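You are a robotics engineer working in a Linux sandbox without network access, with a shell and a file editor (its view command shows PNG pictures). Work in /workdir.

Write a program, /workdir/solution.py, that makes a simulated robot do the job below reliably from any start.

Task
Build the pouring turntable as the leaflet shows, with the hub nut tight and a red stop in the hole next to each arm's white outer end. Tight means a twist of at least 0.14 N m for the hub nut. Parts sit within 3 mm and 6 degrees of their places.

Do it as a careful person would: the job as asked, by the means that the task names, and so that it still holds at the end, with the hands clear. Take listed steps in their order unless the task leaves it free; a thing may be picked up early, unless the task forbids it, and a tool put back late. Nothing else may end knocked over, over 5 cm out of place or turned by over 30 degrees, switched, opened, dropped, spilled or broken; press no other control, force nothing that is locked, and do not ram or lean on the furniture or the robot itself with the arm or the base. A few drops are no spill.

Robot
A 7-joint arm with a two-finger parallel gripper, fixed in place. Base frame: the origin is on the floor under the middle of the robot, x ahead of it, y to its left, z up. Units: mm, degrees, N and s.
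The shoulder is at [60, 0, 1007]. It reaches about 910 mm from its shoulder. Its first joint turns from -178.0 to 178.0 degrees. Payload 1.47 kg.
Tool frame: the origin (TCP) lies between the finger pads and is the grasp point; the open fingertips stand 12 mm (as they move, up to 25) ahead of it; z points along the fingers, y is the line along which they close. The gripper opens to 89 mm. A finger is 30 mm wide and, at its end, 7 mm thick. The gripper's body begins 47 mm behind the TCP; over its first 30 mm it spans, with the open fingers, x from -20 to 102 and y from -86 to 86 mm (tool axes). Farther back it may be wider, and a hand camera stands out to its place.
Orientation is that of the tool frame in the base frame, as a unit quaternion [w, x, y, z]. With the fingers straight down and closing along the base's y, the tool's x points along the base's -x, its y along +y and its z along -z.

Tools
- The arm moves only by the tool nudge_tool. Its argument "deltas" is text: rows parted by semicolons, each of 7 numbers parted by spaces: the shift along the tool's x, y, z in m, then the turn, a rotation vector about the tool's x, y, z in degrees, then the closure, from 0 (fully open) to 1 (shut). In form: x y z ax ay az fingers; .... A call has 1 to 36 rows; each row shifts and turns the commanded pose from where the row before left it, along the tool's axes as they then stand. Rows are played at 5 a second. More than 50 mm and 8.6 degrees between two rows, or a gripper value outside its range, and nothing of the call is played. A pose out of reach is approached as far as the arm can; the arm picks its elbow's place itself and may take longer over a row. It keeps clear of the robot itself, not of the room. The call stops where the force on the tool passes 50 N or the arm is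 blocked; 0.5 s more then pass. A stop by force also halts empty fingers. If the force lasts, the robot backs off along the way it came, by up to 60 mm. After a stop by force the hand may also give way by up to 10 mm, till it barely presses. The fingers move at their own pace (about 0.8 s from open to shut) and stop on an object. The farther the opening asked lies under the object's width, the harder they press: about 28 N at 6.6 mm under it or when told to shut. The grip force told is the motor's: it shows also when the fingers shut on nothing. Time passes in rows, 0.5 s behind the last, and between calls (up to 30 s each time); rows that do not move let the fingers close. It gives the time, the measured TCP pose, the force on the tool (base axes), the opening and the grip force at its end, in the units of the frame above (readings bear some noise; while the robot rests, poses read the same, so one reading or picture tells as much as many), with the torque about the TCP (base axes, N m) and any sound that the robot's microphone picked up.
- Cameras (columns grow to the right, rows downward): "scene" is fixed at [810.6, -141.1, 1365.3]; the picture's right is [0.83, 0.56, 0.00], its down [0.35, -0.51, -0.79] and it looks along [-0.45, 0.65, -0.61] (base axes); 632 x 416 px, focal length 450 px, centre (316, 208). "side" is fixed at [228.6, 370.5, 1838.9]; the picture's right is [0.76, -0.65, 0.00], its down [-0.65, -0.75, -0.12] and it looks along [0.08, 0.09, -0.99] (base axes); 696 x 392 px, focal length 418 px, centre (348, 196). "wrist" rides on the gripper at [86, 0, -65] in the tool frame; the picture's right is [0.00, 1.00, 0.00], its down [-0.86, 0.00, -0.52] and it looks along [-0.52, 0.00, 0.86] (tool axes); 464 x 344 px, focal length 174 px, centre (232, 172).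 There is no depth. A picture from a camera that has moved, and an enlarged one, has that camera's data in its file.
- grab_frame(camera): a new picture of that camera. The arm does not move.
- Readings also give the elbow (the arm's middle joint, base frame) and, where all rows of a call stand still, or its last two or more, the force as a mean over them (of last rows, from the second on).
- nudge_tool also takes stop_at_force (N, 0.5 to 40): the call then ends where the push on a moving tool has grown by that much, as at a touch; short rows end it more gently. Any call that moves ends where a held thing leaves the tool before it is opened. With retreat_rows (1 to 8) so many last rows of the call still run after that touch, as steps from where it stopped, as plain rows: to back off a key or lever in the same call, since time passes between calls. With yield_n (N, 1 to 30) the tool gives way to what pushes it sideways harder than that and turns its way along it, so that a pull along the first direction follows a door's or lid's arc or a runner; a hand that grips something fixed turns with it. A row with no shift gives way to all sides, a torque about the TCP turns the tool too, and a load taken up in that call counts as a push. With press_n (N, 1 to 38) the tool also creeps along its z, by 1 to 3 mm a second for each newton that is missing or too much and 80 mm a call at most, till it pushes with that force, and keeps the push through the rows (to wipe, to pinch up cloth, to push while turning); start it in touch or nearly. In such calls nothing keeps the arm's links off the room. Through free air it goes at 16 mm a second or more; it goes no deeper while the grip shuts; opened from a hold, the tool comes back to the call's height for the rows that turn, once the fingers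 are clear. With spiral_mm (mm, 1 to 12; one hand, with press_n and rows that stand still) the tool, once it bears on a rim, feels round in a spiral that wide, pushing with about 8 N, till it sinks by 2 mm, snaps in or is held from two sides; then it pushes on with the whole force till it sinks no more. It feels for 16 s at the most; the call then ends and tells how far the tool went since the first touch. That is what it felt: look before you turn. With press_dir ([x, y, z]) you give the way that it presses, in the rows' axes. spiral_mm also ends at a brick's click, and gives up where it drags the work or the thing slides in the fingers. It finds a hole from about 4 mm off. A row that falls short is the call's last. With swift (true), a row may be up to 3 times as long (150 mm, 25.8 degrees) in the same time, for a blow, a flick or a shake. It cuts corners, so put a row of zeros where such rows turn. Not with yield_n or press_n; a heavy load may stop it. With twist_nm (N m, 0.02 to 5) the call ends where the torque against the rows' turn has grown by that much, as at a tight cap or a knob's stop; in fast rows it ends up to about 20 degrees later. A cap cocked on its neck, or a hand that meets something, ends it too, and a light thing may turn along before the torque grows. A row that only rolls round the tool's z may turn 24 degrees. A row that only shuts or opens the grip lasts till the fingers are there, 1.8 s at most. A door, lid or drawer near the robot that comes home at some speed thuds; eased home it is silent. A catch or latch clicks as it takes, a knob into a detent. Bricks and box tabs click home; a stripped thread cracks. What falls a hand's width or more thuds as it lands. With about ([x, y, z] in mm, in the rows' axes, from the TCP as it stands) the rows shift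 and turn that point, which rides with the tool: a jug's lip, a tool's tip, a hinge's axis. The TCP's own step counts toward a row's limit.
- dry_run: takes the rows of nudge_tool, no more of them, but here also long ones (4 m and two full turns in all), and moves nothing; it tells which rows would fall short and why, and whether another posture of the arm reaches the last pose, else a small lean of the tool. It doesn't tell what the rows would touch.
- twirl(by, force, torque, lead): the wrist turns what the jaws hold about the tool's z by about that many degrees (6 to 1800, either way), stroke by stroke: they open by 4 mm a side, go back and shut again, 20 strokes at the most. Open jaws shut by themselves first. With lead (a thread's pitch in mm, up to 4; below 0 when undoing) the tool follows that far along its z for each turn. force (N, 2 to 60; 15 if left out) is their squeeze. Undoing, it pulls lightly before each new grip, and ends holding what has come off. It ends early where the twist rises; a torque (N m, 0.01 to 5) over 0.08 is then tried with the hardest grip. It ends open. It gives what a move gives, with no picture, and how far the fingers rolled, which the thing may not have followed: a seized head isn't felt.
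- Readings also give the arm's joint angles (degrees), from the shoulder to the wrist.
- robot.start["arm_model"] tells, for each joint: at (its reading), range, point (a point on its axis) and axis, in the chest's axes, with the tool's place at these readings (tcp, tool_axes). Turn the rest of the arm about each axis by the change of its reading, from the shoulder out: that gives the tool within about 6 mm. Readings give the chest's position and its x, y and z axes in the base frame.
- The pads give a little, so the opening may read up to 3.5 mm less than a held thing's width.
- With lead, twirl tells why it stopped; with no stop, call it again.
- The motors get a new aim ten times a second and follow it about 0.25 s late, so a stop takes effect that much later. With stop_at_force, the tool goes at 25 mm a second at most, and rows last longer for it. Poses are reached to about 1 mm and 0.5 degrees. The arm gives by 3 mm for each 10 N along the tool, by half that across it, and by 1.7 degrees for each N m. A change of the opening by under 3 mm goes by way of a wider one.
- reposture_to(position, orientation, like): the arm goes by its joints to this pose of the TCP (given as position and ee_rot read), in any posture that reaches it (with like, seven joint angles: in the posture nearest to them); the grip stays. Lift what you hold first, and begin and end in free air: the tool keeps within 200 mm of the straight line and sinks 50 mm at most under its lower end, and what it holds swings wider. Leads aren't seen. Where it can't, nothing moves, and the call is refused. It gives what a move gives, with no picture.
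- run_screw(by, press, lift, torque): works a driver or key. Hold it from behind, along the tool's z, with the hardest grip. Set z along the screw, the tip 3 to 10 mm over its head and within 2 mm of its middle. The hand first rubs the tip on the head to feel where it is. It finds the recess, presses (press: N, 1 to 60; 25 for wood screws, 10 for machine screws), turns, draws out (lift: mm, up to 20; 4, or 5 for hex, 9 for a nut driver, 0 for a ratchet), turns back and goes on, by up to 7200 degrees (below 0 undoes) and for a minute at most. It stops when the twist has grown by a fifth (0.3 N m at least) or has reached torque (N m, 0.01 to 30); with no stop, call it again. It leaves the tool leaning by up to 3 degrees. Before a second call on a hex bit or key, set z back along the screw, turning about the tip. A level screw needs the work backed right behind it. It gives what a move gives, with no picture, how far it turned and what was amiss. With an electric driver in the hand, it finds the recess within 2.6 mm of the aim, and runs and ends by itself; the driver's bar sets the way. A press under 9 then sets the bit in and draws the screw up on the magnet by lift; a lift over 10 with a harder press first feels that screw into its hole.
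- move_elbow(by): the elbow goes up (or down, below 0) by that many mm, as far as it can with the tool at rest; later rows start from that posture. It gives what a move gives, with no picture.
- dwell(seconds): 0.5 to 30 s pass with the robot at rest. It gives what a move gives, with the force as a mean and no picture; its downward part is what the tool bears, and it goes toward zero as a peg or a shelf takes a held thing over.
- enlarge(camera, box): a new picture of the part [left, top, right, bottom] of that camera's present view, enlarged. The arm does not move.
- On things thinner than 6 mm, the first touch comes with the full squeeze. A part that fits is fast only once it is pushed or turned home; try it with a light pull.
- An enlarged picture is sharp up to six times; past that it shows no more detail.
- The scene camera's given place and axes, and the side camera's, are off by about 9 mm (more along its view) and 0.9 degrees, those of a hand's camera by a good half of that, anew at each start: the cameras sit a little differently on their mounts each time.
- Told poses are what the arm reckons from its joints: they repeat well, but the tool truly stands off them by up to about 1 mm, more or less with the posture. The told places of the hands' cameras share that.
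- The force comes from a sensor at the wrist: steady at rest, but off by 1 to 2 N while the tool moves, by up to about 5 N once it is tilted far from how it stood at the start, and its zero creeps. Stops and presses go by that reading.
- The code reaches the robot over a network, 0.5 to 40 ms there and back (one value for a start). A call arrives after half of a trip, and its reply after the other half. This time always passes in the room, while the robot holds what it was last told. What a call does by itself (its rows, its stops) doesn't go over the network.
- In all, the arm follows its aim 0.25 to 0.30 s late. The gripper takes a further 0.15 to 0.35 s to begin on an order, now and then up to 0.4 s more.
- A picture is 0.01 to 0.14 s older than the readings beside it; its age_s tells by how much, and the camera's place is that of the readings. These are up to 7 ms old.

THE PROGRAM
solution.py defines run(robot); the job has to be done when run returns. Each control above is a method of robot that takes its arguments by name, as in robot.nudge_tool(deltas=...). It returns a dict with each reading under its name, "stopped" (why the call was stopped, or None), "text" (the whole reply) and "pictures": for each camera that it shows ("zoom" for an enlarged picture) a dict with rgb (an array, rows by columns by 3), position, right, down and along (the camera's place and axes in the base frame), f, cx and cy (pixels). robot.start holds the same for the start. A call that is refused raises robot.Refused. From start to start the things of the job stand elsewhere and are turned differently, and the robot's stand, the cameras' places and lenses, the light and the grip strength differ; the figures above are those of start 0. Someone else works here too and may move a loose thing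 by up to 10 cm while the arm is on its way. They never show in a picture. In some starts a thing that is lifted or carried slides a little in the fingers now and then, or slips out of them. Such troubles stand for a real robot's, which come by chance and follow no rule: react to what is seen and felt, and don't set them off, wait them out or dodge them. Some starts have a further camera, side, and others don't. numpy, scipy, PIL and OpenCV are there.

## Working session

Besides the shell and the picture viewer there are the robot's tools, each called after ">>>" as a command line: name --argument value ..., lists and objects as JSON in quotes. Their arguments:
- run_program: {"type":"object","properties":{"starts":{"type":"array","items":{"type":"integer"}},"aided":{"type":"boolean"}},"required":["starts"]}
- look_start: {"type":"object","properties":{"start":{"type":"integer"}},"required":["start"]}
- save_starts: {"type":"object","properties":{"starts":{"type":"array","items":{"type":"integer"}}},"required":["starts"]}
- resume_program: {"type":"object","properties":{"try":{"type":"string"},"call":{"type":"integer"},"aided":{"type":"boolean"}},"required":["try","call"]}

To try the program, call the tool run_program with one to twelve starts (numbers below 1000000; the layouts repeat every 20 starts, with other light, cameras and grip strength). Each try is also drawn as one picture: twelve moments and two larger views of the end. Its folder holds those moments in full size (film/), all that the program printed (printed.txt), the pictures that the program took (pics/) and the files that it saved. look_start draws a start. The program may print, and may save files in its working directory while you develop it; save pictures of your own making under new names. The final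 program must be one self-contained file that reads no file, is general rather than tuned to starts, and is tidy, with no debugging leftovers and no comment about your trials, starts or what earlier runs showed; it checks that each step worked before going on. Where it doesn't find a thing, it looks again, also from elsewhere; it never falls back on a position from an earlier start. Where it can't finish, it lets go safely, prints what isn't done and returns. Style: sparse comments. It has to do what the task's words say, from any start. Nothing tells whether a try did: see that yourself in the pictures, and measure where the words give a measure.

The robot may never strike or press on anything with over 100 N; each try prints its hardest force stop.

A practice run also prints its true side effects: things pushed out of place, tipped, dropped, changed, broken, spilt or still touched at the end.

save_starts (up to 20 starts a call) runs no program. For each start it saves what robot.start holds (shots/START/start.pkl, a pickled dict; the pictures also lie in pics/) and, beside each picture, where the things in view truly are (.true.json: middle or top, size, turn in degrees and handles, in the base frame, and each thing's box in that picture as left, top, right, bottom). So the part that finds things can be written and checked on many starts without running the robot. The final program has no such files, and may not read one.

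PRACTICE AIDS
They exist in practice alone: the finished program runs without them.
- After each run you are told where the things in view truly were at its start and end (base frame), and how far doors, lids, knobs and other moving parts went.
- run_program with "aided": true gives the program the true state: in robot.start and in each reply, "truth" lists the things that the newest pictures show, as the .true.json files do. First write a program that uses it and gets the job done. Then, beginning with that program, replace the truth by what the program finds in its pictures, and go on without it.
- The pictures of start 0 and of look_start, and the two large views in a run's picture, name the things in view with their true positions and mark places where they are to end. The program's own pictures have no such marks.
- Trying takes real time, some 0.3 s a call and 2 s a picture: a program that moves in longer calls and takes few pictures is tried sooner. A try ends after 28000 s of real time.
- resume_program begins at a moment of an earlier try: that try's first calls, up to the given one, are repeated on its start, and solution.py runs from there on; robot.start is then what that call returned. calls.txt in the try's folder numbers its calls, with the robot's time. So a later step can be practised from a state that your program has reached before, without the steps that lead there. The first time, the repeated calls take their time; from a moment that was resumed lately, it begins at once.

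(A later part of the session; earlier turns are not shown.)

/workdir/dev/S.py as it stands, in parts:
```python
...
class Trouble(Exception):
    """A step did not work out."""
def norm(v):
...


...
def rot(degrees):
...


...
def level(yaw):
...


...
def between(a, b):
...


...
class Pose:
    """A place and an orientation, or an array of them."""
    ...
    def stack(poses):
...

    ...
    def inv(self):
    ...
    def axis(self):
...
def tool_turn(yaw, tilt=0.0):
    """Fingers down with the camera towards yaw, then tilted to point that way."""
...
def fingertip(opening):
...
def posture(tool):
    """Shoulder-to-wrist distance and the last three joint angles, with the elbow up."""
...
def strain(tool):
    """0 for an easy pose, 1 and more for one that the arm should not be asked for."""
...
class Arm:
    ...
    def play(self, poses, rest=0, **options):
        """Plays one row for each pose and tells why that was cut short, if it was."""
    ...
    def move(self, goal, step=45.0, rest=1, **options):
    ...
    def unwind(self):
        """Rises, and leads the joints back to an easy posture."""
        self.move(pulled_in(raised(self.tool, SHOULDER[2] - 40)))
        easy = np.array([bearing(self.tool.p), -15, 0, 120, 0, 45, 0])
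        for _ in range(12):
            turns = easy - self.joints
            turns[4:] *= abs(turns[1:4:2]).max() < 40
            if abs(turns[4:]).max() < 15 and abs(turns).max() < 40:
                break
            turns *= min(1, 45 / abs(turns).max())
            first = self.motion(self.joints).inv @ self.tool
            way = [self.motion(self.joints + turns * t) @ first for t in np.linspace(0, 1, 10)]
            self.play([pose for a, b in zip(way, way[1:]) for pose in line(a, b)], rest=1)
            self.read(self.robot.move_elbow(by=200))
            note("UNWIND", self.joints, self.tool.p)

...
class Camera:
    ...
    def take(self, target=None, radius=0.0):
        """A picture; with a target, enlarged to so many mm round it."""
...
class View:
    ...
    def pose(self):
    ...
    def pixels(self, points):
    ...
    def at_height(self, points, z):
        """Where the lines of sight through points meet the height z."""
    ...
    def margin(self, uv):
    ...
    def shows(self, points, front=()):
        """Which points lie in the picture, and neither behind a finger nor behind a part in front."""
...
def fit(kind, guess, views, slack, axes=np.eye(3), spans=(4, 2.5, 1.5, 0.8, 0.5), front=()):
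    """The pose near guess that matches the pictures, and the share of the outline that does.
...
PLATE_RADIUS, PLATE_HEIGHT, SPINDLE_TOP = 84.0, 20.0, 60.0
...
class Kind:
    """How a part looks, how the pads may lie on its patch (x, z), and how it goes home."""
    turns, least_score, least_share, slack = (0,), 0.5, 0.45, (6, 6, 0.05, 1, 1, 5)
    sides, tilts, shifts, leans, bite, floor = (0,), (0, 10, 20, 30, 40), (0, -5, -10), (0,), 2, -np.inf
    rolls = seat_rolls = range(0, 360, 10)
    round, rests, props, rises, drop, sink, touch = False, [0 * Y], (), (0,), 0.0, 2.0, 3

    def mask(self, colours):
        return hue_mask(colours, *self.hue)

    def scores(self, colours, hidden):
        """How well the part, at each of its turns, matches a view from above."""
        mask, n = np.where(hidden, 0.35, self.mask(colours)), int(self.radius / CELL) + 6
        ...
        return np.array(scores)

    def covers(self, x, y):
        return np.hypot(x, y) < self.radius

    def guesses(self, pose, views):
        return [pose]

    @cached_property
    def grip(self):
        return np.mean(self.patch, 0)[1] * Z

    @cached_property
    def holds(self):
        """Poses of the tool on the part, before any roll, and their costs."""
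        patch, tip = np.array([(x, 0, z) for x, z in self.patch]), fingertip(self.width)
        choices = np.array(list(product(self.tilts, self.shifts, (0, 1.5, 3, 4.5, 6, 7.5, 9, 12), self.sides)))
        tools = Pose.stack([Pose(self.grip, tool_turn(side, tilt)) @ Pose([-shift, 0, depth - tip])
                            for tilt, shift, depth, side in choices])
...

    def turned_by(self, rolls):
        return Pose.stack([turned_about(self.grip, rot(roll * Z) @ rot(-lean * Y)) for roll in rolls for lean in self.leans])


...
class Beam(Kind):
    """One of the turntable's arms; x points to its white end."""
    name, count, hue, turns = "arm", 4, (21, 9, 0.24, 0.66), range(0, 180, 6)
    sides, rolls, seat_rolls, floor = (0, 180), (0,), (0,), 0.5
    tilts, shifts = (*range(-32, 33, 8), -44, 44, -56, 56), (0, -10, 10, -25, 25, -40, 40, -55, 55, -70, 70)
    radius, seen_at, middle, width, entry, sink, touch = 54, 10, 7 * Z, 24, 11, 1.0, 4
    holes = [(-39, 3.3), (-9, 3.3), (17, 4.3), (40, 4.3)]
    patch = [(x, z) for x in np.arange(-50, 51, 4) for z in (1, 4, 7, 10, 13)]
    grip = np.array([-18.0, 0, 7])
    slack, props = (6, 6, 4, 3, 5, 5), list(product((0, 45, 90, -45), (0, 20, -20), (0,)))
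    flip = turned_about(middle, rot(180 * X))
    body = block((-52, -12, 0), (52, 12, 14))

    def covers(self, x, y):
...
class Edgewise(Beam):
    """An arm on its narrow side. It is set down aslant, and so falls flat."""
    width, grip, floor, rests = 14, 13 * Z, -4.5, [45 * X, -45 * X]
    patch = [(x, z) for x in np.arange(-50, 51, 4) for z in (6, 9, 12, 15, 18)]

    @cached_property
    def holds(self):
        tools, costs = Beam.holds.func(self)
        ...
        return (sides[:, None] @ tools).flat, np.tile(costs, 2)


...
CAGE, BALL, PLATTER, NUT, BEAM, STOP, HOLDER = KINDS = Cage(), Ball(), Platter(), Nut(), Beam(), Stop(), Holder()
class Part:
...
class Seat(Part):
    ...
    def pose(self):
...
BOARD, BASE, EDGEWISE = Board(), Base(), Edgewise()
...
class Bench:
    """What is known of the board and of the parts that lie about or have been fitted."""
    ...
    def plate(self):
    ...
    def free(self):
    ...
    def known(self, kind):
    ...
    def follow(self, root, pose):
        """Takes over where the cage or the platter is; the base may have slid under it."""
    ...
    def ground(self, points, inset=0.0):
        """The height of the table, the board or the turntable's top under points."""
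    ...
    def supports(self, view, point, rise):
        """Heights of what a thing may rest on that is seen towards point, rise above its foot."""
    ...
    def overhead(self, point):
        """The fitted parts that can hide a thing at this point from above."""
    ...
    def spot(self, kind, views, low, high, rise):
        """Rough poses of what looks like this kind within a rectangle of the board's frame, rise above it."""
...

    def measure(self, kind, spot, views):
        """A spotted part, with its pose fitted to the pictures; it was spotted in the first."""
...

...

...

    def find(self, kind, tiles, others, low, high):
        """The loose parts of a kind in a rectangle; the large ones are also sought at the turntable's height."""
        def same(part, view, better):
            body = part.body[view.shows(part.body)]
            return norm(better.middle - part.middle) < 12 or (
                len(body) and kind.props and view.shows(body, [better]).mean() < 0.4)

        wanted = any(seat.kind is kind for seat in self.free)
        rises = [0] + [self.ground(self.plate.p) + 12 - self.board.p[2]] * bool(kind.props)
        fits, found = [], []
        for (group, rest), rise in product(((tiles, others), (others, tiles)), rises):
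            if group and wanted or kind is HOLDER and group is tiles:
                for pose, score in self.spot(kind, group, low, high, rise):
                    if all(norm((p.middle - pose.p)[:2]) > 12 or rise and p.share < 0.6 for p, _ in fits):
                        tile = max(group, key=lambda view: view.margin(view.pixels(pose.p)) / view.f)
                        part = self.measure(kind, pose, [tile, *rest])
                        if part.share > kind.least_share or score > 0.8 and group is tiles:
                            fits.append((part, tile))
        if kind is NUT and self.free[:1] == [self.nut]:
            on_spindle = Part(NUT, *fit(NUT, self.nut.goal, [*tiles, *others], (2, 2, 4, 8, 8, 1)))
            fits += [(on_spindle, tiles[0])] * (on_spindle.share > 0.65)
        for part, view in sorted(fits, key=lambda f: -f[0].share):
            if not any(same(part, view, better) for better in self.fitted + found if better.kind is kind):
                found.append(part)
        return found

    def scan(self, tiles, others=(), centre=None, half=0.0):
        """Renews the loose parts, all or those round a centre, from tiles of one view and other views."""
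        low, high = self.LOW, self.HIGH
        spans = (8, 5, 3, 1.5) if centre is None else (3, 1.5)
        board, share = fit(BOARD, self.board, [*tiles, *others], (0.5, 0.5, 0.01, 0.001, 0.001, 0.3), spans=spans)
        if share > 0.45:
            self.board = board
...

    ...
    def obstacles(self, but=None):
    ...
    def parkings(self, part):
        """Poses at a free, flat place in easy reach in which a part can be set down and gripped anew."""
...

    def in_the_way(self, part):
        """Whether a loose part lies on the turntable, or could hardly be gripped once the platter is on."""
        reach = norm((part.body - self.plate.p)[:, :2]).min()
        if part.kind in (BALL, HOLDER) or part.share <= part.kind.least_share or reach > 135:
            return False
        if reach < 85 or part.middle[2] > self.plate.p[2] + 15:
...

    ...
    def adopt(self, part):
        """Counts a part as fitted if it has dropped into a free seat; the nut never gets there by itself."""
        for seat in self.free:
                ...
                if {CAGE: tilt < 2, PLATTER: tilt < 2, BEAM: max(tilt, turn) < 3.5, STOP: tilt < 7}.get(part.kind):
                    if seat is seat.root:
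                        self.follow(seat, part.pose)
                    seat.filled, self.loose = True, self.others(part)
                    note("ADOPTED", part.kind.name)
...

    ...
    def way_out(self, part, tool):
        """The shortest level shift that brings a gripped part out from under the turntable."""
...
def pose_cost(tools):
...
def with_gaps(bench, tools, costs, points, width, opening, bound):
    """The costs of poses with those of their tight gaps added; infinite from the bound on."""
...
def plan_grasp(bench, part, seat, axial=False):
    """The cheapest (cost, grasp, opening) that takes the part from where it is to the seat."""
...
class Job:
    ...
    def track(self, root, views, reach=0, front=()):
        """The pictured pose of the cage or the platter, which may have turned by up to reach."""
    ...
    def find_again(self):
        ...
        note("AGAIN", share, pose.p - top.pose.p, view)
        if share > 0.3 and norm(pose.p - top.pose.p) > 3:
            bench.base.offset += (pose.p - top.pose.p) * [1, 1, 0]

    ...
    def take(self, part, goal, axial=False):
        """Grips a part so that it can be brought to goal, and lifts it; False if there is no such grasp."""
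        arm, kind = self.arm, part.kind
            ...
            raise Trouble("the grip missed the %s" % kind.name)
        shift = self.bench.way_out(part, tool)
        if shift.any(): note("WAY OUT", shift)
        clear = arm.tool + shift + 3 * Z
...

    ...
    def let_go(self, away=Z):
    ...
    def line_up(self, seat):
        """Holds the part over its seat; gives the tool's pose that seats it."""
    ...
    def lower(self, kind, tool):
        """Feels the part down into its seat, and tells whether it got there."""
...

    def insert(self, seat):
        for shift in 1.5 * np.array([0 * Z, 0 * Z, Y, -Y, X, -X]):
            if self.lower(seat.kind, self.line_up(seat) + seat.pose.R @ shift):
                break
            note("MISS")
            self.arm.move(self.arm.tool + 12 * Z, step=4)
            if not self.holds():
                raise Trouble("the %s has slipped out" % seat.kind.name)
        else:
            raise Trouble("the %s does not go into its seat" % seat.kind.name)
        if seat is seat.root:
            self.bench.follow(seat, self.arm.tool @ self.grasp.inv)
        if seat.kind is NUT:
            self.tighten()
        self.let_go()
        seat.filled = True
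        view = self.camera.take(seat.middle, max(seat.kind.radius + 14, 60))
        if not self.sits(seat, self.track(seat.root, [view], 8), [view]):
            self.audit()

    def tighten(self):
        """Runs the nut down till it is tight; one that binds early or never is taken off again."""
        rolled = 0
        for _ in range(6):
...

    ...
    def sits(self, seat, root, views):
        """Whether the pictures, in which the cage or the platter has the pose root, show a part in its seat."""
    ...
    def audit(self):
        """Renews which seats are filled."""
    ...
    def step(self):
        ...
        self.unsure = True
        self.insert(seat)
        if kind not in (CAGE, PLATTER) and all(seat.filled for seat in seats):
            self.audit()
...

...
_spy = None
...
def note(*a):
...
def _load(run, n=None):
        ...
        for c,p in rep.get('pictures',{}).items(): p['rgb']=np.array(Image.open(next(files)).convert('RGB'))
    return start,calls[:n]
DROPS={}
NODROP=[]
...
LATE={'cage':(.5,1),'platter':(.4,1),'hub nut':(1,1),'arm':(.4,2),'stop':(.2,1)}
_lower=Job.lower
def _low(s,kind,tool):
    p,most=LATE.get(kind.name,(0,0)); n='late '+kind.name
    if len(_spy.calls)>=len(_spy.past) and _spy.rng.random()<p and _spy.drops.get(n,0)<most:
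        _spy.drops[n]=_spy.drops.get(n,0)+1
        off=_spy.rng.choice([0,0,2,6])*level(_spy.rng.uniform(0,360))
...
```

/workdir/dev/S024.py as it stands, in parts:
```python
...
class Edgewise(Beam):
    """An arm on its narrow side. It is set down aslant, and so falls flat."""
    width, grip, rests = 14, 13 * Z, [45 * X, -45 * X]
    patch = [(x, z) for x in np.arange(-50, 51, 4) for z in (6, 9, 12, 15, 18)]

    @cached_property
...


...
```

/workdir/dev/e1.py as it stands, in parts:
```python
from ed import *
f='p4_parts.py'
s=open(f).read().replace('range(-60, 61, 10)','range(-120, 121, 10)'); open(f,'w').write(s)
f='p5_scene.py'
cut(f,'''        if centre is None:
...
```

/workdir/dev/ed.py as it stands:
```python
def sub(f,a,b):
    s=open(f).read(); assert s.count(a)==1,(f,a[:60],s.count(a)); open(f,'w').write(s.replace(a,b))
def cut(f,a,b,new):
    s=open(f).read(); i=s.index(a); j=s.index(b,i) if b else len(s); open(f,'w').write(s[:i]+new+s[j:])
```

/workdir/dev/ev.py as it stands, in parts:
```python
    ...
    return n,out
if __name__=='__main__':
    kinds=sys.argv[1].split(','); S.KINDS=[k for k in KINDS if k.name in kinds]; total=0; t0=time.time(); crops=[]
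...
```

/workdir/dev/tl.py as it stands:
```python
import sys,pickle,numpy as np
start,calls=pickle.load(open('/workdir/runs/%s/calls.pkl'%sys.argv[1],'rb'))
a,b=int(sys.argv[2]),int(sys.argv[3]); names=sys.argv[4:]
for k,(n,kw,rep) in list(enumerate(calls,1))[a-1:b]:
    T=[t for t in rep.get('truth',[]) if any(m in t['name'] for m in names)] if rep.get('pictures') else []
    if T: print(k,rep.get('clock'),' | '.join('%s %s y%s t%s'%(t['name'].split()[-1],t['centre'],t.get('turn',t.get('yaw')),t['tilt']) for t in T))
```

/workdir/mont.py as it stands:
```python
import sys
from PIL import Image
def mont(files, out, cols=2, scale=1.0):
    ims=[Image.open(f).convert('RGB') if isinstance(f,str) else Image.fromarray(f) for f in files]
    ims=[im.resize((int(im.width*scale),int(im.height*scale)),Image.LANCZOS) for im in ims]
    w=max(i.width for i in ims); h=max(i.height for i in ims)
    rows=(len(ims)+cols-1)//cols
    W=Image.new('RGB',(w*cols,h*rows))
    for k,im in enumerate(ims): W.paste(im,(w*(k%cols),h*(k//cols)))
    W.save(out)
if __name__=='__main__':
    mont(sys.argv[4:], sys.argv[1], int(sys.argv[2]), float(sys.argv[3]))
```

View /tmp/m.png

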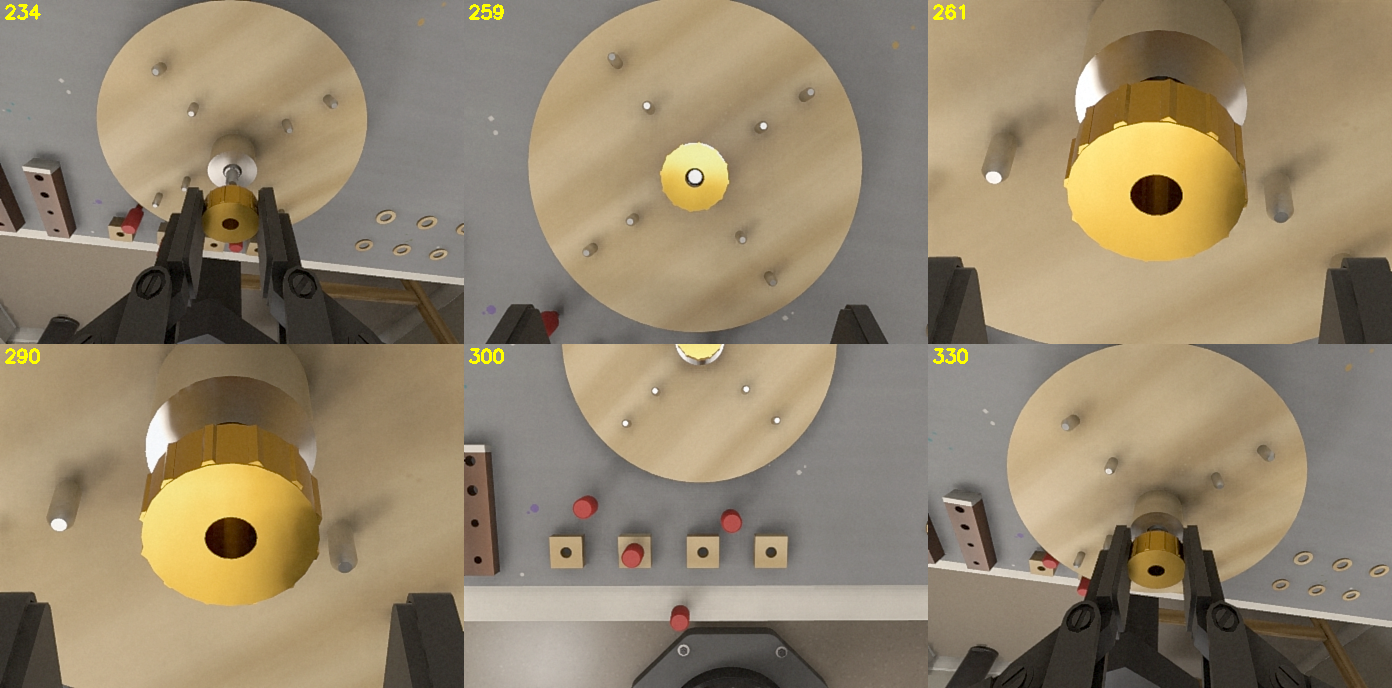

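```bash
cd /workdir/dev; (python hook2.py 025_start31 > /tmp/hook025.log 2>&1 &) ; awk '$1>=206 && $1<=240' ../runs/025_start31/log.txt | cut -c1-170;  awk '$1>=36 && $1<=70' ../runs/025_start20/log.txt | cut -c1-150; awk '$1>=195 && $1<=216' ../runs/025_start20/log.txt | cut -c1-150; python show.py 025_start31 212 217 240 025_start20:42 025_start20:60 025_start20:215;  python tl.py 025_start20 36 220 cage | head; python tl.py 025_start31 206 260 platter | head -5
```

```text
206  289 inhand platter 0.91 [-1.2  0.1  1.2] [-0.2  0.3  0.9] <pic 206>
208  291 TROUBLE INJECTED at the hover, 6 mm off
216  294 survey hub :94(t23 z4) arm:98(e2) arm:95(e1) arm:95(e2) arm:94(e2) stop:95(e1 t89/90) stop:86(e1) stop:86(e1) stop:82(e1)
216  294   hemmed stop 0.05
219  307 AGAIN 0.32 [  1.9 -38.9  -0. ] <pic 219>
225  320 track cage 0.04 [ 1.  -0.4 -0.1] 27.50 yaw_err 27.8 <pic 222>
225  320 TROUBLE the cage is not where it was
225  320   hemmed stop 0.24
225  320   hemmed stop 0.24
233  331 survey hub :96(t23 z4) arm:97(e2) arm:96(e2) arm:94(e2) arm:88(e2) stop:96(e1 t89/90) stop:86(e1) stop:85(e1) stop:81(e1)
239  342 inspect hub :94(t3 z1) stop:95(e1) stop:93(e2 t92/90) stop:87(e1) stop:84(e1) [226.9 396.4 742.1]
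 36   46   parent base 0.74 [-0.4  0.1  0.1] -0.00 <pic 36>
 38   48 TROUBLE INJECTED at the hover, 6 mm off
 45   51 survey ball:89(e3) ball:85(e3) ball:85(e6) ball:85(e3) ball:81(e2) ball:69(e3) plat:97(e3) hub :93(t24 z4) arm:98(e2) arm:96(e2) arm:95(e3) a
 47   58 AGAIN 0.85 [-0.3 -0.2  0. ] <pic 47>
 51   62 inspect ball:88(e3) ball:54(e322) hub :95(t0 z0) arm:93(e2) stop:97(e2) stop:84(e2 t5/0) stop:81(e2 t89/90) [389.8 558.6 742.9]
 58   68 survey ball:93(e3) ball:87(e3) ball:79(e3) ball:77(e3) ball:76(e3) ball:72(e3) plat:97(e2) hub :97(t23 z4) arm:99(e2) arm:99(e2) arm:97(e3) a
 62   76 inspect ball:72(e2) hub :96(t3 z1) stop:98(e2 t89/90) stop:91(e2) stop:91(e2) stop:84(e1) [298.3 466.7 742.9]
 66   83 inspect ball:78(e3) ball:43(e222) [432.3 600.7 742.9]
 70   87 inspect ball:91(e3) ball:87(e3) ball:74(e3) ball:63(e3) ball:48(e62) ball:42(e52) hub :79(t6 z1) stop:97(e2 t91/90) [447.  289.9 742.9]
196  243 inspect plat:87(e3) [128.  905.4 742.9]
200  249 inspect arm:98(e2) arm:92(e3) [-21.  757.  742.9]
204  254 inspect arm:98(e2) arm:98(e2) arm:96(e2) stop:94(e2) [120.1 615.4 742.9]
204  254 TROUBLE no loose cage was found
211  259 survey cage:74(e2) ball:89(e3) ball:85(e3) ball:80(e3) ball:77(e3) ball:77(e2) ball:76(e3) ball:47(e142) plat:96(e2) hub :96(t23 z4) arm:99(e
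215  269 inspect cage:70(e2) ball:82(e3) hub :95(t0 z0) stop:95(e2) stop:86(e2 t89/90) [390.3 558.1 742.9]
215  269 ADOPTED cage
36 None cage [392.0, 560.0, 844.0] y84.0 t0
40 None cage [389.0, 549.0, 822.0] y60.0 t48
41 None cage [389.0, 549.0, 822.0] y60.0 t48
42 None cage [389.0, 549.0, 822.0] y60.0 t48
43 None cage [389.0, 549.0, 822.0] y60.0 t48
44 None cage [389.0, 549.0, 822.0] y60.0 t48
45 None cage [389.0, 549.0, 822.0] y60.0 t48
47 None cage [389.0, 549.0, 822.0] y60.0 t48
49 None cage [389.0, 549.0, 822.0] y60.0 t48
51 None cage [389.0, 549.0, 822.0] y60.0 t48
206 None platter [318.0, 488.0, 850.0] y89.0 t0
211 None platter [326.0, 499.0, 832.0] y95.0 t32
212 None platter [326.0, 499.0, 832.0] y95.0 t32
213 None platter [326.0, 499.0, 832.0] y95.0 t32
214 None platter [326.0, 499.0, 832.0] y95.0 t32
```

View /tmp/m.png

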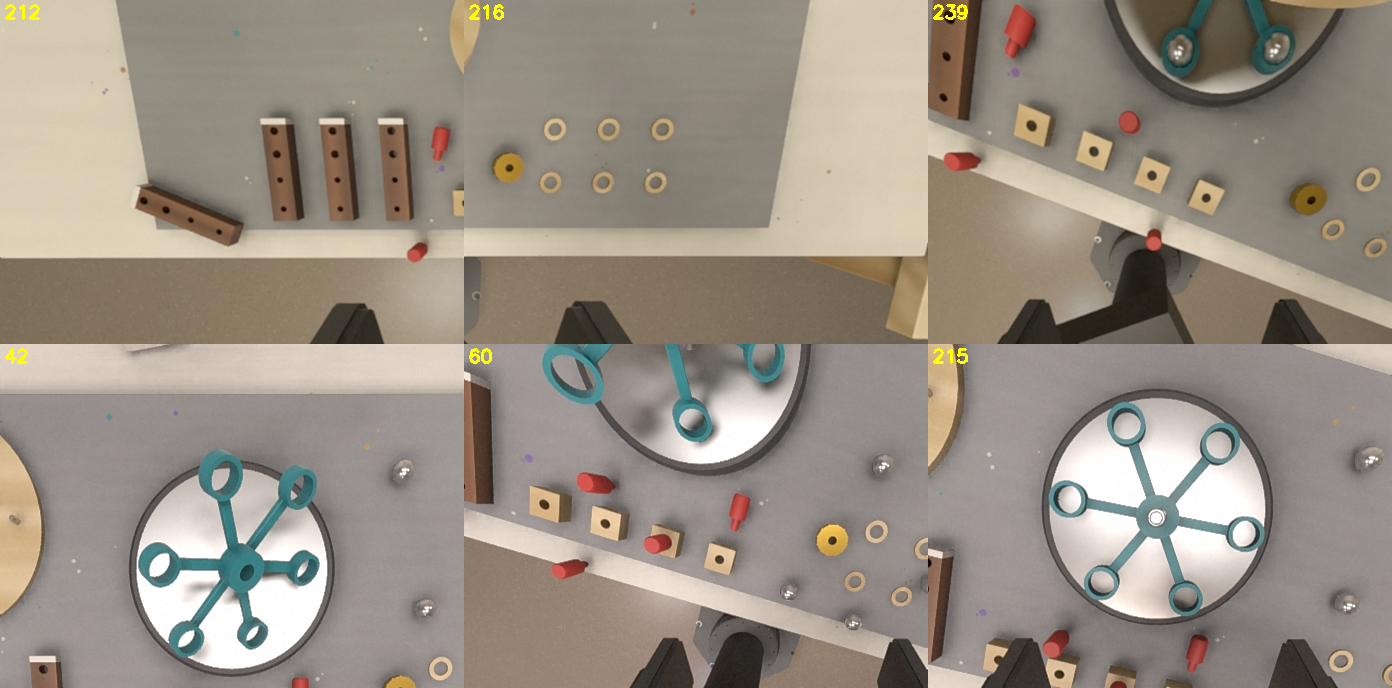

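```bash
cd /workdir/dev; awk '$1>=574 && $1<=604' ../runs/025_start20/log.txt | cut -c1-150; python tl.py 025_start20 578 600 arm | grep -v "748.0" | tail -2; awk '$1>=273 && $1<=325' ../runs/025_start25/log.txt | cut -c1-150;  python tl.py 025_start25 277 300 arm | grep -v "748.0" | tail -2; python show.py 025_start20 588 597 599 025_start25:288 297 299
```

```text
574 1035 track platter 0.72 [-0.3  0.   0.1] -0.03 yaw_err 0.4 <pic 574>
576 1038 TROUBLE INJECTED at the hover, 0 mm off
583 1040 survey arm:99(e3) arm:97(e2 t29/29) arm:97(e3) arm:95(e3) stop:97(e2 t89/90) stop:91(e2) stop:87(e1) stop:84(e2)
586 1047 AGAIN 0.74 [-0.  -0.2  0. ] <pic 586>
591 1062 track platter 0.75 [ 0.2 -0.1  0.2] -0.08 yaw_err 0.3 <pic 588>
591 1062   sits hub nut 0.83 [0.2 0.  0.2] 0.36 <pic 588>
591 1062 audit xxxxxxxxxx........
595 1069 inspect arm:89(e2 t28/29) stop:97(e2) stop:97(e2 t90/90) stop:84(e2 t5/0) [389.5 558.4 742.9]
599 1078 inspect arm:92(e2 t29/29) [388.7 645.4 742.9]
599 1078 SHOVE 0
599 1078 TROUBLE there is no grasp on the arm
603 1087 inspect arm:92(e1 t29/29) [385.9 646.1 742.9]
603 1087 SHOVE 0
603 1087 TROUBLE there is no grasp on the arm
273  586 track platter 0.73 [-0.3  0.3 -0.2] -0.13 yaw_err 0.0 <pic 273>
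275  589 TROUBLE INJECTED at the hover, 2 mm off
283  592 survey arm:100(e3) arm:97(e3) arm:96(e4) arm:95(e3 t35/35) stop:91(e3) stop:89(e3) stop:85(e11) stop:84(e3)
286  598 AGAIN 0.82 [-0.1 -0.5  0. ] <pic 286>
291  613 track platter 0.76 [ 0.1 -1.1  0.1] 0.27 yaw_err 0.3 <pic 288>
291  613   sits hub nut 0.86 [0.  0.6 0.3] 0.11 <pic 288>
291  613 audit xxxxxxxxxx........
295  620 inspect arm:95(e3) arm:92(e2 t34/35) stop:94(e2) stop:90(e3) [354.5 590.1 742. ]
299  630 inspect arm:95(e2 t35/35) [369.6 711.  742. ]
299  630 SHOVE 0
299  630 TROUBLE there is no grasp on the arm
303  639 inspect arm:96(e2 t34/35) [369.8 710.6 742. ]
303  639 SHOVE 0
303  639 TROUBLE there is no grasp on the arm
308  648 inspect arm:96(e2) arm:96(e2) stop:89(e2) stop:88(e2) [142.7 629.  742. ]
308  648 plan arm 1.53 37 [25.   0.  23.4] 0.00 [524.1  -0.2  45.6  40.3]
311  654 pregrasp arm 0.94 [0.1 0.3 0. ] [-0.   0.1  0. ] <pic 311>
314  659 gripped 24.40 [ 0.5 -0.2 -0.1]
317  664 inhand arm 0.97 [-0.5  0.4  0.4] [-0.2  0.3  0.5] <pic 317>
318  664 track platter 0.70 [-0.4  0.5  0. ] -0.17 yaw_err 0.1 <pic 318>
320  666 lower [ 0.9  1.4 13.3] [0.5 0.4 1.2] stopped in row 4: the force on
320  666 MISS
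323  669 inhand arm 0.98 [ 0.1 -0.1 -0.8] [-0.4  1.1 -0.3] <pic 323>
324  669 track platter 0.67 [0.2 0.2 0.2] 0.39 yaw_err -0.5 <pic 324>
```

View /tmp/m.png

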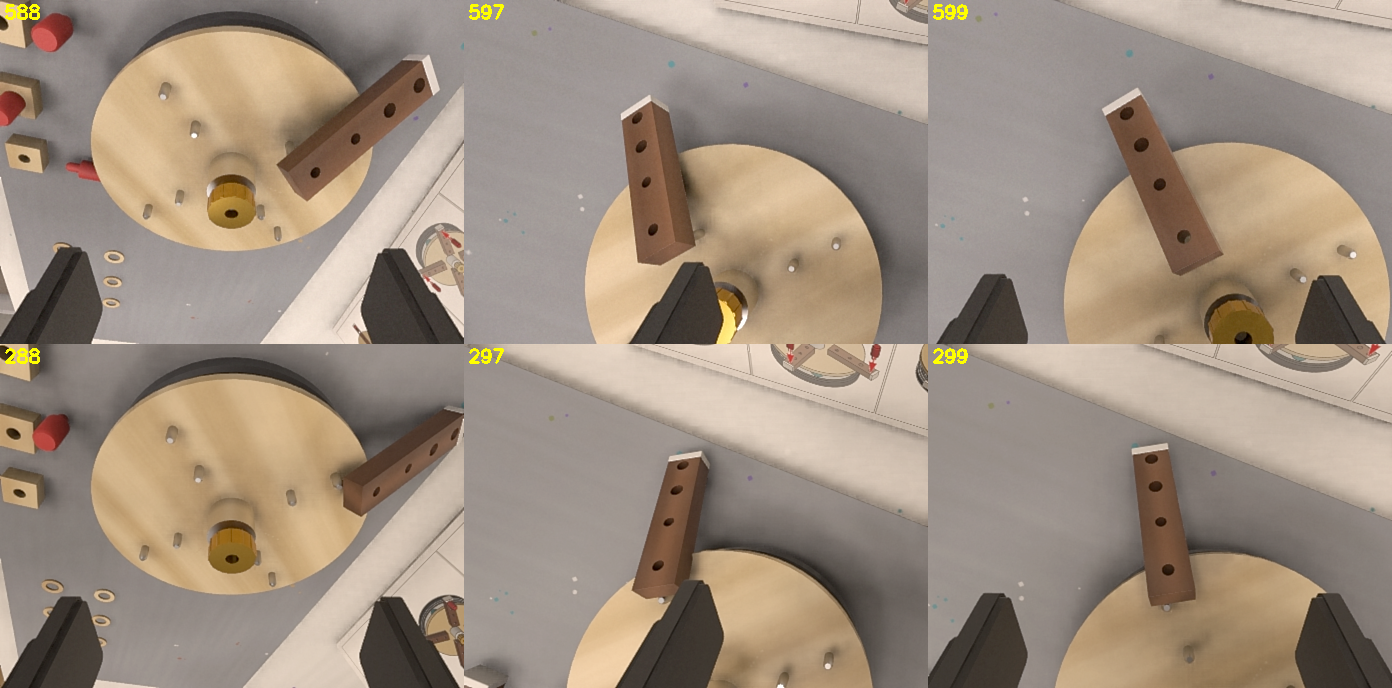

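```bash
cd /workdir/dev; cat > t20.py <<'E'
from ev import *
def bench(p,yaw,n=10,byaw=-45):
    b=Bench(Pose([*p,742],rot(byaw*Z)))
    for s in b.seats[:n]: s.filled=True
    b.follow(b.platter,Pose(b.plate.p,rot(yaw*Z))); return b
def arm(c,yaw,tilt,roll=0):
    R=rot(yaw*Z)@rot(tilt*Y)@rot(roll*X); return Part(BEAM,Pose(np.array(c)-R@BEAM.middle,R))
def rep(b,part):
    b.loose=[part]; out=[]
    k=part.kind
    tools=part.pose@k.holds[0]; c=pose_cost(tools)
    g=with_gaps(b,tools,c,b.obstacles(but=part),k.width,k.width+7,np.inf)
    print('holds',len(c),'reach',np.isfinite(c).sum(),'clear',np.isfinite(g).sum(), sorted(set(between(k.holds[0].axis,-Z)[np.isfinite(g)].round().tolist())))
    print('  seat',[round(plan_grasp(b,part,s.goal)[0],1) for s in b.free if s.kind is BEAM],'park',[round(plan_grasp(b,part,p)[0],1) for p in b.parkings(part)])
if __name__=='__main__':
    rep(bench((389,559),0),arm((387,646,801),89,29))
    rep(bench((353,592),-8),arm((369.6,711,778),82,35))
E
python t20.py
```

```text
holds 152 reach 0 clear 0 []
  seat [inf, inf, inf, inf] park [inf, inf, inf, inf, inf, inf, inf, inf]
holds 152 reach 0 clear 0 []
  seat [inf, inf, inf, inf] park [inf, inf, inf, inf, inf, inf, inf, inf]
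```

```bash
cd /workdir/dev; cat > t21.py <<'E'
from t20 import *
from collections import Counter
for floor in (0.5,-99):
    k=Beam(); k.floor=floor
    T,c=k.holds
    print(floor,sorted(Counter(between(T.axis,-Z).round().tolist()).items()))
    for b,p in ((bench((389,559),0),arm((387,646,801),89,29)),(bench((353,592),-8),arm((369.6,711,778),82,35))):
        tools=p.pose@T; st=strain(tools); i=st.argmin(); print('  ',st[i].round(2),between(tools.axis[i],-Z).round(),T.p[i],np.array(posture(tools[i])))
for tilt in (0,10,20,30): print(tilt,np.array(posture(Pose([387,630,830],tool_turn(89,tilt)))))
E
python t21.py
```

```text
0.5 [(0.0, 56), (8.0, 62), (16.0, 26), (24.0, 8)]
   1.96 5.0 [-28.1   0.   29.8] [660.3  -2.2  88.7 154.6]
   5.91 11.0 [-28.1   0.   29.8] [739.3  -2.8  92.7 165.3]
-99 [(0.0, 104), (8.0, 204), (16.0, 166), (24.0, 152), (32.0, 144), (44.0, 144), (56.0, 128)]
   0.0 3.0 [-39.7   0.   22.8] [616.4   1.5  64.4 -27.9]
   0.0 21.0 [-38.7   0.   20.9] [597.   10.1  37.4 -24.1]
0 [637.7   0.   73.7 -26.4]
10 [599.2   5.8  53.1 -30.8]
20 [564.7  15.6  37.1 -39.4]
30 [538.6  33.9  24.9 -55.8]
```

```bash
cd /workdir/dev; python - <<'E'
from ed import *
f='p4_parts.py'
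sub(f,'''    sides, tilts, shifts, leans, bite, floor = (0,), (0, 10, 20, 30, 40), (0, -5, -10), (0,), 2, -np.inf
''','''    sides, tilts, shifts, depths, leans, bite = (0,), (0, 10, 20, 30, 40), (0, -5, -10), (0, 1.5, 3, 4.5, 6, 7.5, 9, 12), (0,), 2
''')
sub(f,'''    sides, tilts, shifts, depths, leans, bite = (0,), (0, 10, 20, 30, 40), (0, -5, -10), (0, 1.5, 3, 4.5, 6, 7.5, 9, 12), (0,), 2
''','''    tilts, shifts, depths = (0, 10, 20, 30, 40), (0, -5, -10), (0, 1.5, 3, 4.5, 6, 7.5, 9, 12)
    sides, leans, bite = (0,), (0,), 2
''')
cut(f,'''    @cached_property
    def holds(self):
        """Poses of the tool on the part''','''    def turned_by(''','''    def fingertips(self, tilt, shift, depth, side):
        return Pose(self.grip, tool_turn(side, tilt)) @ Pose([-shift, 0, depth])

    @cached_property
    def holds(self):
        """Poses of the tool on the part, before any roll, and their costs."""
        choices = np.array(list(product(self.tilts, self.shifts, self.depths, self.sides)))
        tips = Pose.stack([self.fingertips(*choice) for choice in choices])
        q = tips.inv(np.array([(x, 0, z) for x, z in self.patch]))
        cover = (np.minimum(15 - abs(q[..., 0]), -q[..., 2]) / self.bite).clip(0, 1).sum(1)
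        cover /= cover.max()
        costs = 2.5 * (1 - cover) ** 2 + 0.006 * abs(choices[:, 1])
        return tips[cover > 0.25] @ Pose(-fingertip(self.width) * Z), costs[cover > 0.25]

''')
sub(f,'''    sides, rolls, seat_rolls, floor = (0, 180), (0,), (0,), 0.5
    tilts, shifts = (*range(-32, 33, 8), -44, 44, -56, 56), (0, -10, 10, -25, 25, -40, 40, -55, 55, -70, 70)
''','''    sides, rolls, seat_rolls, depths = (0, 180), (0,), (0,), (0, 1.5, 3, 4.5, 6)
    tilts, shifts = (*range(-32, 33, 8), -44, 44, -56, 56), (0, -10, 10, -25, 25, -35, 40, 55, 70)
''')
sub(f,'''    width, grip, floor, rests = 14, 13 * Z, -4.5, [45 * X, -45 * X]
''','''    width, grip, rests = 14, 13 * Z, [45 * X, -45 * X]
    shifts, depths = range(-50, 51, 10), Kind.depths
''')
sub(f,'''    def covers(self, x, y):
        return (abs(x) < 49) & (abs(y) < 12)
''','''    def fingertips(self, tilt, shift, depth, side):
        """They stay above the arm's underside, as it may lie on another."""
        return Pose(self.grip + [shift, 0, 15 * abs(np.sin(np.radians(tilt))) - depth], tool_turn(side, tilt))

    def covers(self, x, y):
        return (abs(x) < 49) & (abs(y) < 12)
''')
E
cat p[0-9]_*.py spy.py > S.py; time python t20.py; cat > t21.py <<'E'
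from t20 import *
import S024
for k,o in zip(KINDS[:-1]+(EDGEWISE,),S024.KINDS[:-1]+(S024.EDGEWISE,)):
    print(k.name,len(k.holds[1]),len(o.holds[1]), len(k.holds[1])==len(o.holds[1]) and abs(k.holds[0].p-o.holds[0].p).max())
T,c=BEAM.holds
for t in (0,8,16,24,32,44,56):
    m=abs(between(T.axis,-Z)-t)<1; print(t,m.sum(),c[m].min().round(2))
E
python t21.py; cat /tmp/hook025.log | grep ^025
```

```text
holds 712 reach 90 clear 81 [32.0, 44.0, 56.0]
  seat [np.float64(1.6), np.float64(2.0), np.float64(1.8), np.float64(3.1)] park [np.float64(1.7), np.float64(1.7), inf, np.float64(1.7), np.float64(1.7), np.float64(2.3), np.float64(2.5), np.float64(2.3)]
holds 712 reach 30 clear 21 [56.0]
  seat [inf, inf, inf, inf] park [inf, np.float64(3.2), inf, np.float64(3.2), np.float64(2.4), inf, inf, inf]
cage 120 120 7.105427357601002e-15
ball 42 42 0.0
platter 120 120 7.105427357601002e-15
hub nut 1402 1402 7.105427357601002e-15
arm 712 521 False
stop 1394 1394 7.105427357601002e-15
arm 2744 970 False
0 86 0.0
8 164 0.04
16 124 0.18
24 94 0.41
32 90 0.66
44 66 0.79
56 88 0.71
025_start31 2
real	0m1.598s
user	0m1.769s
sys	0m0.032s
```

```bash
cd /workdir/dev; python - <<'E'
from ed import *
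f='p5_scene.py'
cut(f,'''    def measure(self, kind, spot, views):''','''    def find(self, kind, tiles''','''    def best_fits(self, kind, guesses, views, slack, spans, most_lift=3.5):
        """The three best fits; one that floats or sinks into the ground counts less."""
        fits = (fit(kind, guess, views, slack, spans=spans, front=self.overhead(guess(kind.middle))) for guess in guesses)
        return sorted(fits, key=lambda f: 0.3 * (not -3.5 < self.lift(f[0](kind.body)) < most_lift) - f[1])[:3]

    def propped(self, kind, guesses, views):
        """The best fit of a large part that may lean on something, from rough guesses."""
        slack, near = (10, 10, 12, 12, 12, 10), guesses[0](kind.middle)
        rough = self.best_fits(kind, guesses, views, slack, (16, 10, 6, 3), 25)
        guesses = [guess for pose, _ in rough for guess in kind.guesses(pose, views)]
        guesses += [part.pose for part in self.known(kind) if norm((part.middle - near)[:2]) < kind.radius / 2]
        return self.best_fits(kind, guesses, views, slack, (5, 2.5, 1.5, 0.8, 0.5), 25)[0]

    def measure(self, kind, spot, views):
        """A spotted part, with its pose fitted to the pictures; it was spotted in the first."""
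        def placed(rise, R):
            return [Pose(views[0].at_height(seen, z + rise + kind.seen_at) - kind.seen_at * R[:, 2], R)
                    for z in self.supports(views[0], seen, kind.seen_at)]

        seen = spot(kind.seen_at * Z)
        slacks = [np.multiply(kind.slack, [1, 1, 0.03, 0.1, 0.1, 1]), kind.slack][:len(views)]
        guesses = [guess for pose in placed(0, spot.R) for guess in kind.guesses(pose, views)]
        guesses = [pose for slack in slacks for pose, _ in self.best_fits(kind, guesses, views, slack, (5, 2.5))]
        pose, share = self.best_fits(kind, guesses, views, slacks[-1], (2.5, 1.5, 0.8, 0.5))[0]
        if share < 0.8 and kind.props:
            guesses = [pose for rise in (6, 24) for turn in kind.props for pose in placed(rise, spot.R @ rot(turn))]
            other, more = self.propped(kind, guesses, views)
            if more > share + 0.1:
                pose, share = other, more
        lift, middle = self.lift(pose(kind.body)), pose(kind.middle)
        if abs(lift) < 3.5:
            pose += views[0].at_height(middle, middle[2] - lift) - middle
        return Part(kind, pose, share)

    def on_spindle(self, kind, views):
        """The best match for a part that has dropped onto the spindle."""
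        if kind is NUT:
            guesses = self.nut.goal, self.nut.pose
            return Part(NUT, *self.best_fits(NUT, guesses, views, (2, 2, 4, 8, 8, 1), (4, 2, 1, 0.5))[0])
        guesses = [Pose(self.plate.p + (SPINDLE_TOP - 3) * Z, rot(tilt * level(a)) @ rot(turn * Z))
                   for tilt, a, turn in product((20, 35, 50), range(0, 360, 30), kind.turns[::3])]
        return Part(kind, *self.propped(kind, guesses, views))

''')
cut(f,'''    def find(self, kind, tiles''','''    def scan(self''','''    def find(self, kind, tiles, others, low, high):
        """The loose parts of a kind in a rectangle; the large ones are also sought at the turntable's height."""
        def same(part, view, better):
            body = part.body[view.shows(part.body)]
            return norm(better.middle - part.middle) < 12 or (
                len(body) and kind.props and view.shows(body, [better]).mean() < 0.4)

        def showing(point, views):
            return max(views, key=lambda view: view.margin(view.pixels(point)) / view.f)

        wanted = any(seat.kind is kind for seat in self.free)
        rises = [0] + [self.ground(self.plate.p) + 12 - self.board.p[2]] * bool(kind.props)
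        fits, found = [], []
        for (group, rest), rise in product(((tiles, others), (others, tiles)), rises):
            if group and wanted or kind is HOLDER and group is tiles:
                for pose, score in self.spot(kind, group, low, high, rise):
                    if all(norm((p.middle - pose.p)[:2]) > 12 or rise and p.share < 0.6 for p, _ in fits):
                        part = self.measure(kind, pose, [showing(pose.p, group), *rest])
                        if part.share > kind.least_share or score > 0.8 and group is tiles:
                            fits.append((part, showing(pose.p, group)))
        elsewhere = any(norm((p.middle - self.plate.p)[:2]) > 30 and p.share > 0.7
                        for p in self.known(kind) + [p for p, _ in fits])
        if kind.count == 1 and wanted and self.free[0].kind is kind and not elsewhere and (low < 0).all() and (high > 0).all():
            tile = showing(self.plate.p, tiles)
            part = self.on_spindle(kind, [tile, *others])
            fits += [(part, tile)] * (part.share > 0.65)
        for part, view in sorted(fits, key=lambda f: -f[0].share):
            if not any(same(part, view, better) for better in self.fitted + found if better.kind is kind):
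                found.append(part)
        return found

''')
sub(f,'''        if part.kind in (BALL, HOLDER) or part.share <= part.kind.least_share or reach > 135:
''','''        if part.kind in (BALL, HOLDER) or part.share <= part.kind.least_share or reach > 135 or self.threaded(part):
''')
sub(f,'''    def in_the_way(self, part):''','''    def threaded(self, part):
        """Whether a loose part is the nut, and sits on the spindle's thread."""
        off = part.middle - self.nut.middle
        return part.kind is NUT and norm(off[:2]) < 4 and abs(off[2]) < 12 and between(part.pose.axis, Z) < 8

    def in_the_way(self, part):''')
sub(f,'''        """Counts a part as fitted if it has dropped into a free seat; the nut never gets there by itself."""''','''        """Counts a part other than the nut as fitted if it has dropped into a free seat."""''')
f='p6_job.py'
sub(f,'if share > 0.3 and norm(pose.p - top.pose.p) > 3:','if share > 0.45 and norm(pose.p - top.pose.p) > 3:')
sub(f,'''        shift = self.bench.way_out(part, tool)
''','''        if self.bench.threaded(part):
            return True
        shift = self.bench.way_out(part, tool)
''')
sub(f,'''        """Grips a part so that it can be brought to goal, and lifts it; False if there is no such grasp."""''','''        """Grips a part so that it can be brought to goal, and lifts it if it is free; False if there is no such grasp."""''')
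cut(f,'''    def insert(self, seat):''','''    def tighten(self):''','''    def insert(self, seat):
        for shift in 1.5 * np.array([0 * Z, 0 * Z, Y, -Y, X, -X]):
            if self.lower(seat.kind, self.line_up(seat) + seat.pose.R @ shift):
                return
            note("MISS")
            self.arm.move(self.arm.tool + 12 * Z, step=4)
            if not self.holds():
                raise Trouble("the %s has slipped out" % seat.kind.name)
        raise Trouble("the %s does not go into its seat" % seat.kind.name)

    def leave_in(self, seat):
        """Lets go of a seated part, the nut once it is tight, and sees that it stays."""
        if seat is seat.root:
            self.bench.follow(seat, self.arm.tool @ self.grasp.inv)
        if seat.kind is NUT:
            self.tighten()
        self.let_go()
        seat.filled = True
        view = self.camera.take(seat.middle, max(seat.kind.radius + 14, 60))
        if not self.sits(seat, self.track(seat.root, [view], 8), [view]):
            self.audit()

''')
sub(f,'''        self.insert(seat)
''','''        if bench.threaded(part):
            self.arm.play([], rest=3, press_n=10)
        else:
            self.insert(seat)
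        self.leave_in(seat)
''')
sub(f,'''        if seat is seat.root:
            return True
        if kind is BALL:''','''        if seat is seat.root or kind is NUT and not seat.filled:
            return seat is seat.root
        if kind is BALL:''')
sub('p1_arm.py','''            turns *= min(1, 45 / abs(turns).max())
''','''            turns = turns.clip(-45, 45)
''')
E
cat p[0-9]_*.py spy.py > S.py; sed -n '/def move_aside/,/def build/p' p6_job.py; cat /tmp/hook025.log | tail -20
```

```text
    def move_aside(self, part):
        """Sets a part down where it can be gripped better; failing that, makes room round it."""
        bench = self.bench
        ways = [part, Part(EDGEWISE, part.pose)] if part.kind is BEAM else [part]
        if any(self.take(way, pose) for way in ways for pose in bench.parkings(way)):
            return self.park()
        angle = bench.freeing_turn(part)
        if abs(angle) > 8:
            self.turn_platter(np.clip(angle, -60, 60))
        elif part.kind is BEAM:
            self.shove(part)
        raise Trouble("there is no grasp on the %s" % part.kind.name)

    def clear_way(self):
        """Deals with one part that is in the way, and tells whether there was any."""
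        for part in self.bench.loose:
            if self.tries(part) < 2 and self.bench.in_the_way(part):
                part = self.look_at(part)
                if not self.bench.adopt(part):
                    self.move_aside(part)
                return True
        return False

    def step(self):
        """Fits the next part, or makes ready for that."""
        bench = self.bench
        kind = bench.free[0].kind
        seats = [seat for seat in bench.free if seat.kind is kind]
        part, seat = self.choose(seats)
        part = self.look_at(part)
        if bench.adopt(part):
            return
        ready = part.kind is kind and (kind is not NUT or between(part.pose.axis, Z) < 8)
        if not (ready and self.take(part, seat.goal, axial=kind is NUT)):
            return self.move_aside(part)
        self.unsure = True
        if bench.threaded(part):
            self.arm.play([], rest=3, press_n=10)
        else:
            self.insert(seat)
        self.leave_in(seat)
        if kind not in (CAGE, PLATTER) and all(seat.filled for seat in seats):
            self.audit()
        self.unsure = False

    def build(self):
Traceback (most recent call last):
  File "/workdir/dev/off.py", line 14, in play
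    try: job.build()
         ~~~~~~~~~^^
  File "/workdir/dev/S.py", line 1781, in build
    raise trouble or Trouble("there is no progress")
S.Trouble: there is no progress
025_start31 2
```

```bash
cd /workdir/dev; python - <<'E'
from ed import *
f='p5_scene.py'
sub(f,'''                len(body) and kind.props and view.shows(body, [better]).mean() < 0.4)''','''                len(body) and (kind.props or kind is NUT) and view.shows(body, [better]).mean() < 0.4)''')
f='p6_job.py'
sub(f,'''        bench = self.bench
        ways = [part, Part(EDGEWISE''','''        bench = self.bench
        if bench.threaded(part):
            raise Trouble("the hub nut hangs on its thread")
        ways = [part, Part(EDGEWISE''')
f='spy.py'
sub(f,'''    if len(_spy.calls)>=len(_spy.past) and _spy.rng.random()<p and _spy.drops.get(n,0)<most:
        _spy.drops[n]''','''    if len(_spy.calls)+2 in LATE_AT or len(_spy.calls)>=len(_spy.past) and _spy.rng.random()<p and _spy.drops.get(n,0)<most:
        _spy.drops[n]''')
sub(f,'''_lower=Job.lower
''','''LATE_AT=[]
_lower=Job.lower
''')
sub(f,'''    return start,calls[:n]
''','''    LATE_AT[:]=[int(l.split()[0]) for l in open('/workdir/runs/%s/log.txt'%run) if 'INJECTED at the hover' in l and (n is None or int(l.split()[0])<=n)]
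    return start,calls[:n]
''')
E
cat p[0-9]_*.py spy.py > S.py; (timeout 560 python off.py 025_start31 226 > /tmp/o31.txt 2>&1 &); timeout 560 python off.py 025_start20 52 2>&1 | tail -4 | cut -c1-250; sleep 100; tail -5 /tmp/o31.txt | cut -c1-200
```

```text
 46   58 TROUBLE replay differs at 47: enlarge / nudge_tool
 46   58 TROUBLE replay differs at 47: enlarge / nudge_tool
 46   58 TROUBLE replay differs at 47: enlarge / nudge_tool
 46   58 TROUBLE replay differs at 47: enlarge / nudge_tool
```

```bash
cd /workdir/dev; timeout 560 python off.py 025_start20 52 2>&1 | grep -v "replay differs" | tail -4 | cut -c1-250; sleep 60; cat /tmp/o31.txt | grep -v "replay differs" | tail -6| cut -c1-200; ps aux | grep off.py | head -3
```

```text
 35   46 inhand cage 0.84 [ 0.7 -0.  -0.4] [0.  0.2 0.4] <pic 35>
 36   46   parent base 0.74 [-0.4  0.1  0.1] -0.00 <pic 36>
 38   48 TROUBLE INJECTED at the hover, 0 mm off
 45   51 survey cage:69(e3 t48/48) ball:89(e3) ball:85(e3) ball:85(e6) ball:85(e3) ball:81(e2) ball:69(e3) plat:97(e3) hub :93(t24 z4) arm:98(e2) arm:96(e2) arm:95(e3) arm:56(e8) stop:98(e2 t89/90) stop:90(e2) stop:87(e0) stop:84(e2)
218  307   hemmed stop 0.22
218  307   hemmed stop 0.22
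218  307   hemmed stop 0.22
218  307   hemmed stop 0.22
218  307   hemmed stop 0.22
218  307   hemmed stop 0.22
agent    10072  0.0  0.0   4320  2644 ?        S    03:34   0:00 grep off.py
```

```bash
cd /workdir/dev; cat /tmp/o31.txt | grep -v "replay differs" | grep "^21[0-9]" | head -4| cut -c1-200
```

```text
216  294 survey plat:95(e1 t32/32) hub :94(t23 z4) arm:98(e2) arm:95(e1) arm:95(e2) arm:94(e2) stop:95(e1 t89/90) stop:86(e1) stop:86(e1) stop:82(e1)
218  307   hemmed stop 0.22
218  307   hemmed stop 0.22
218  307   hemmed stop 0.22
```

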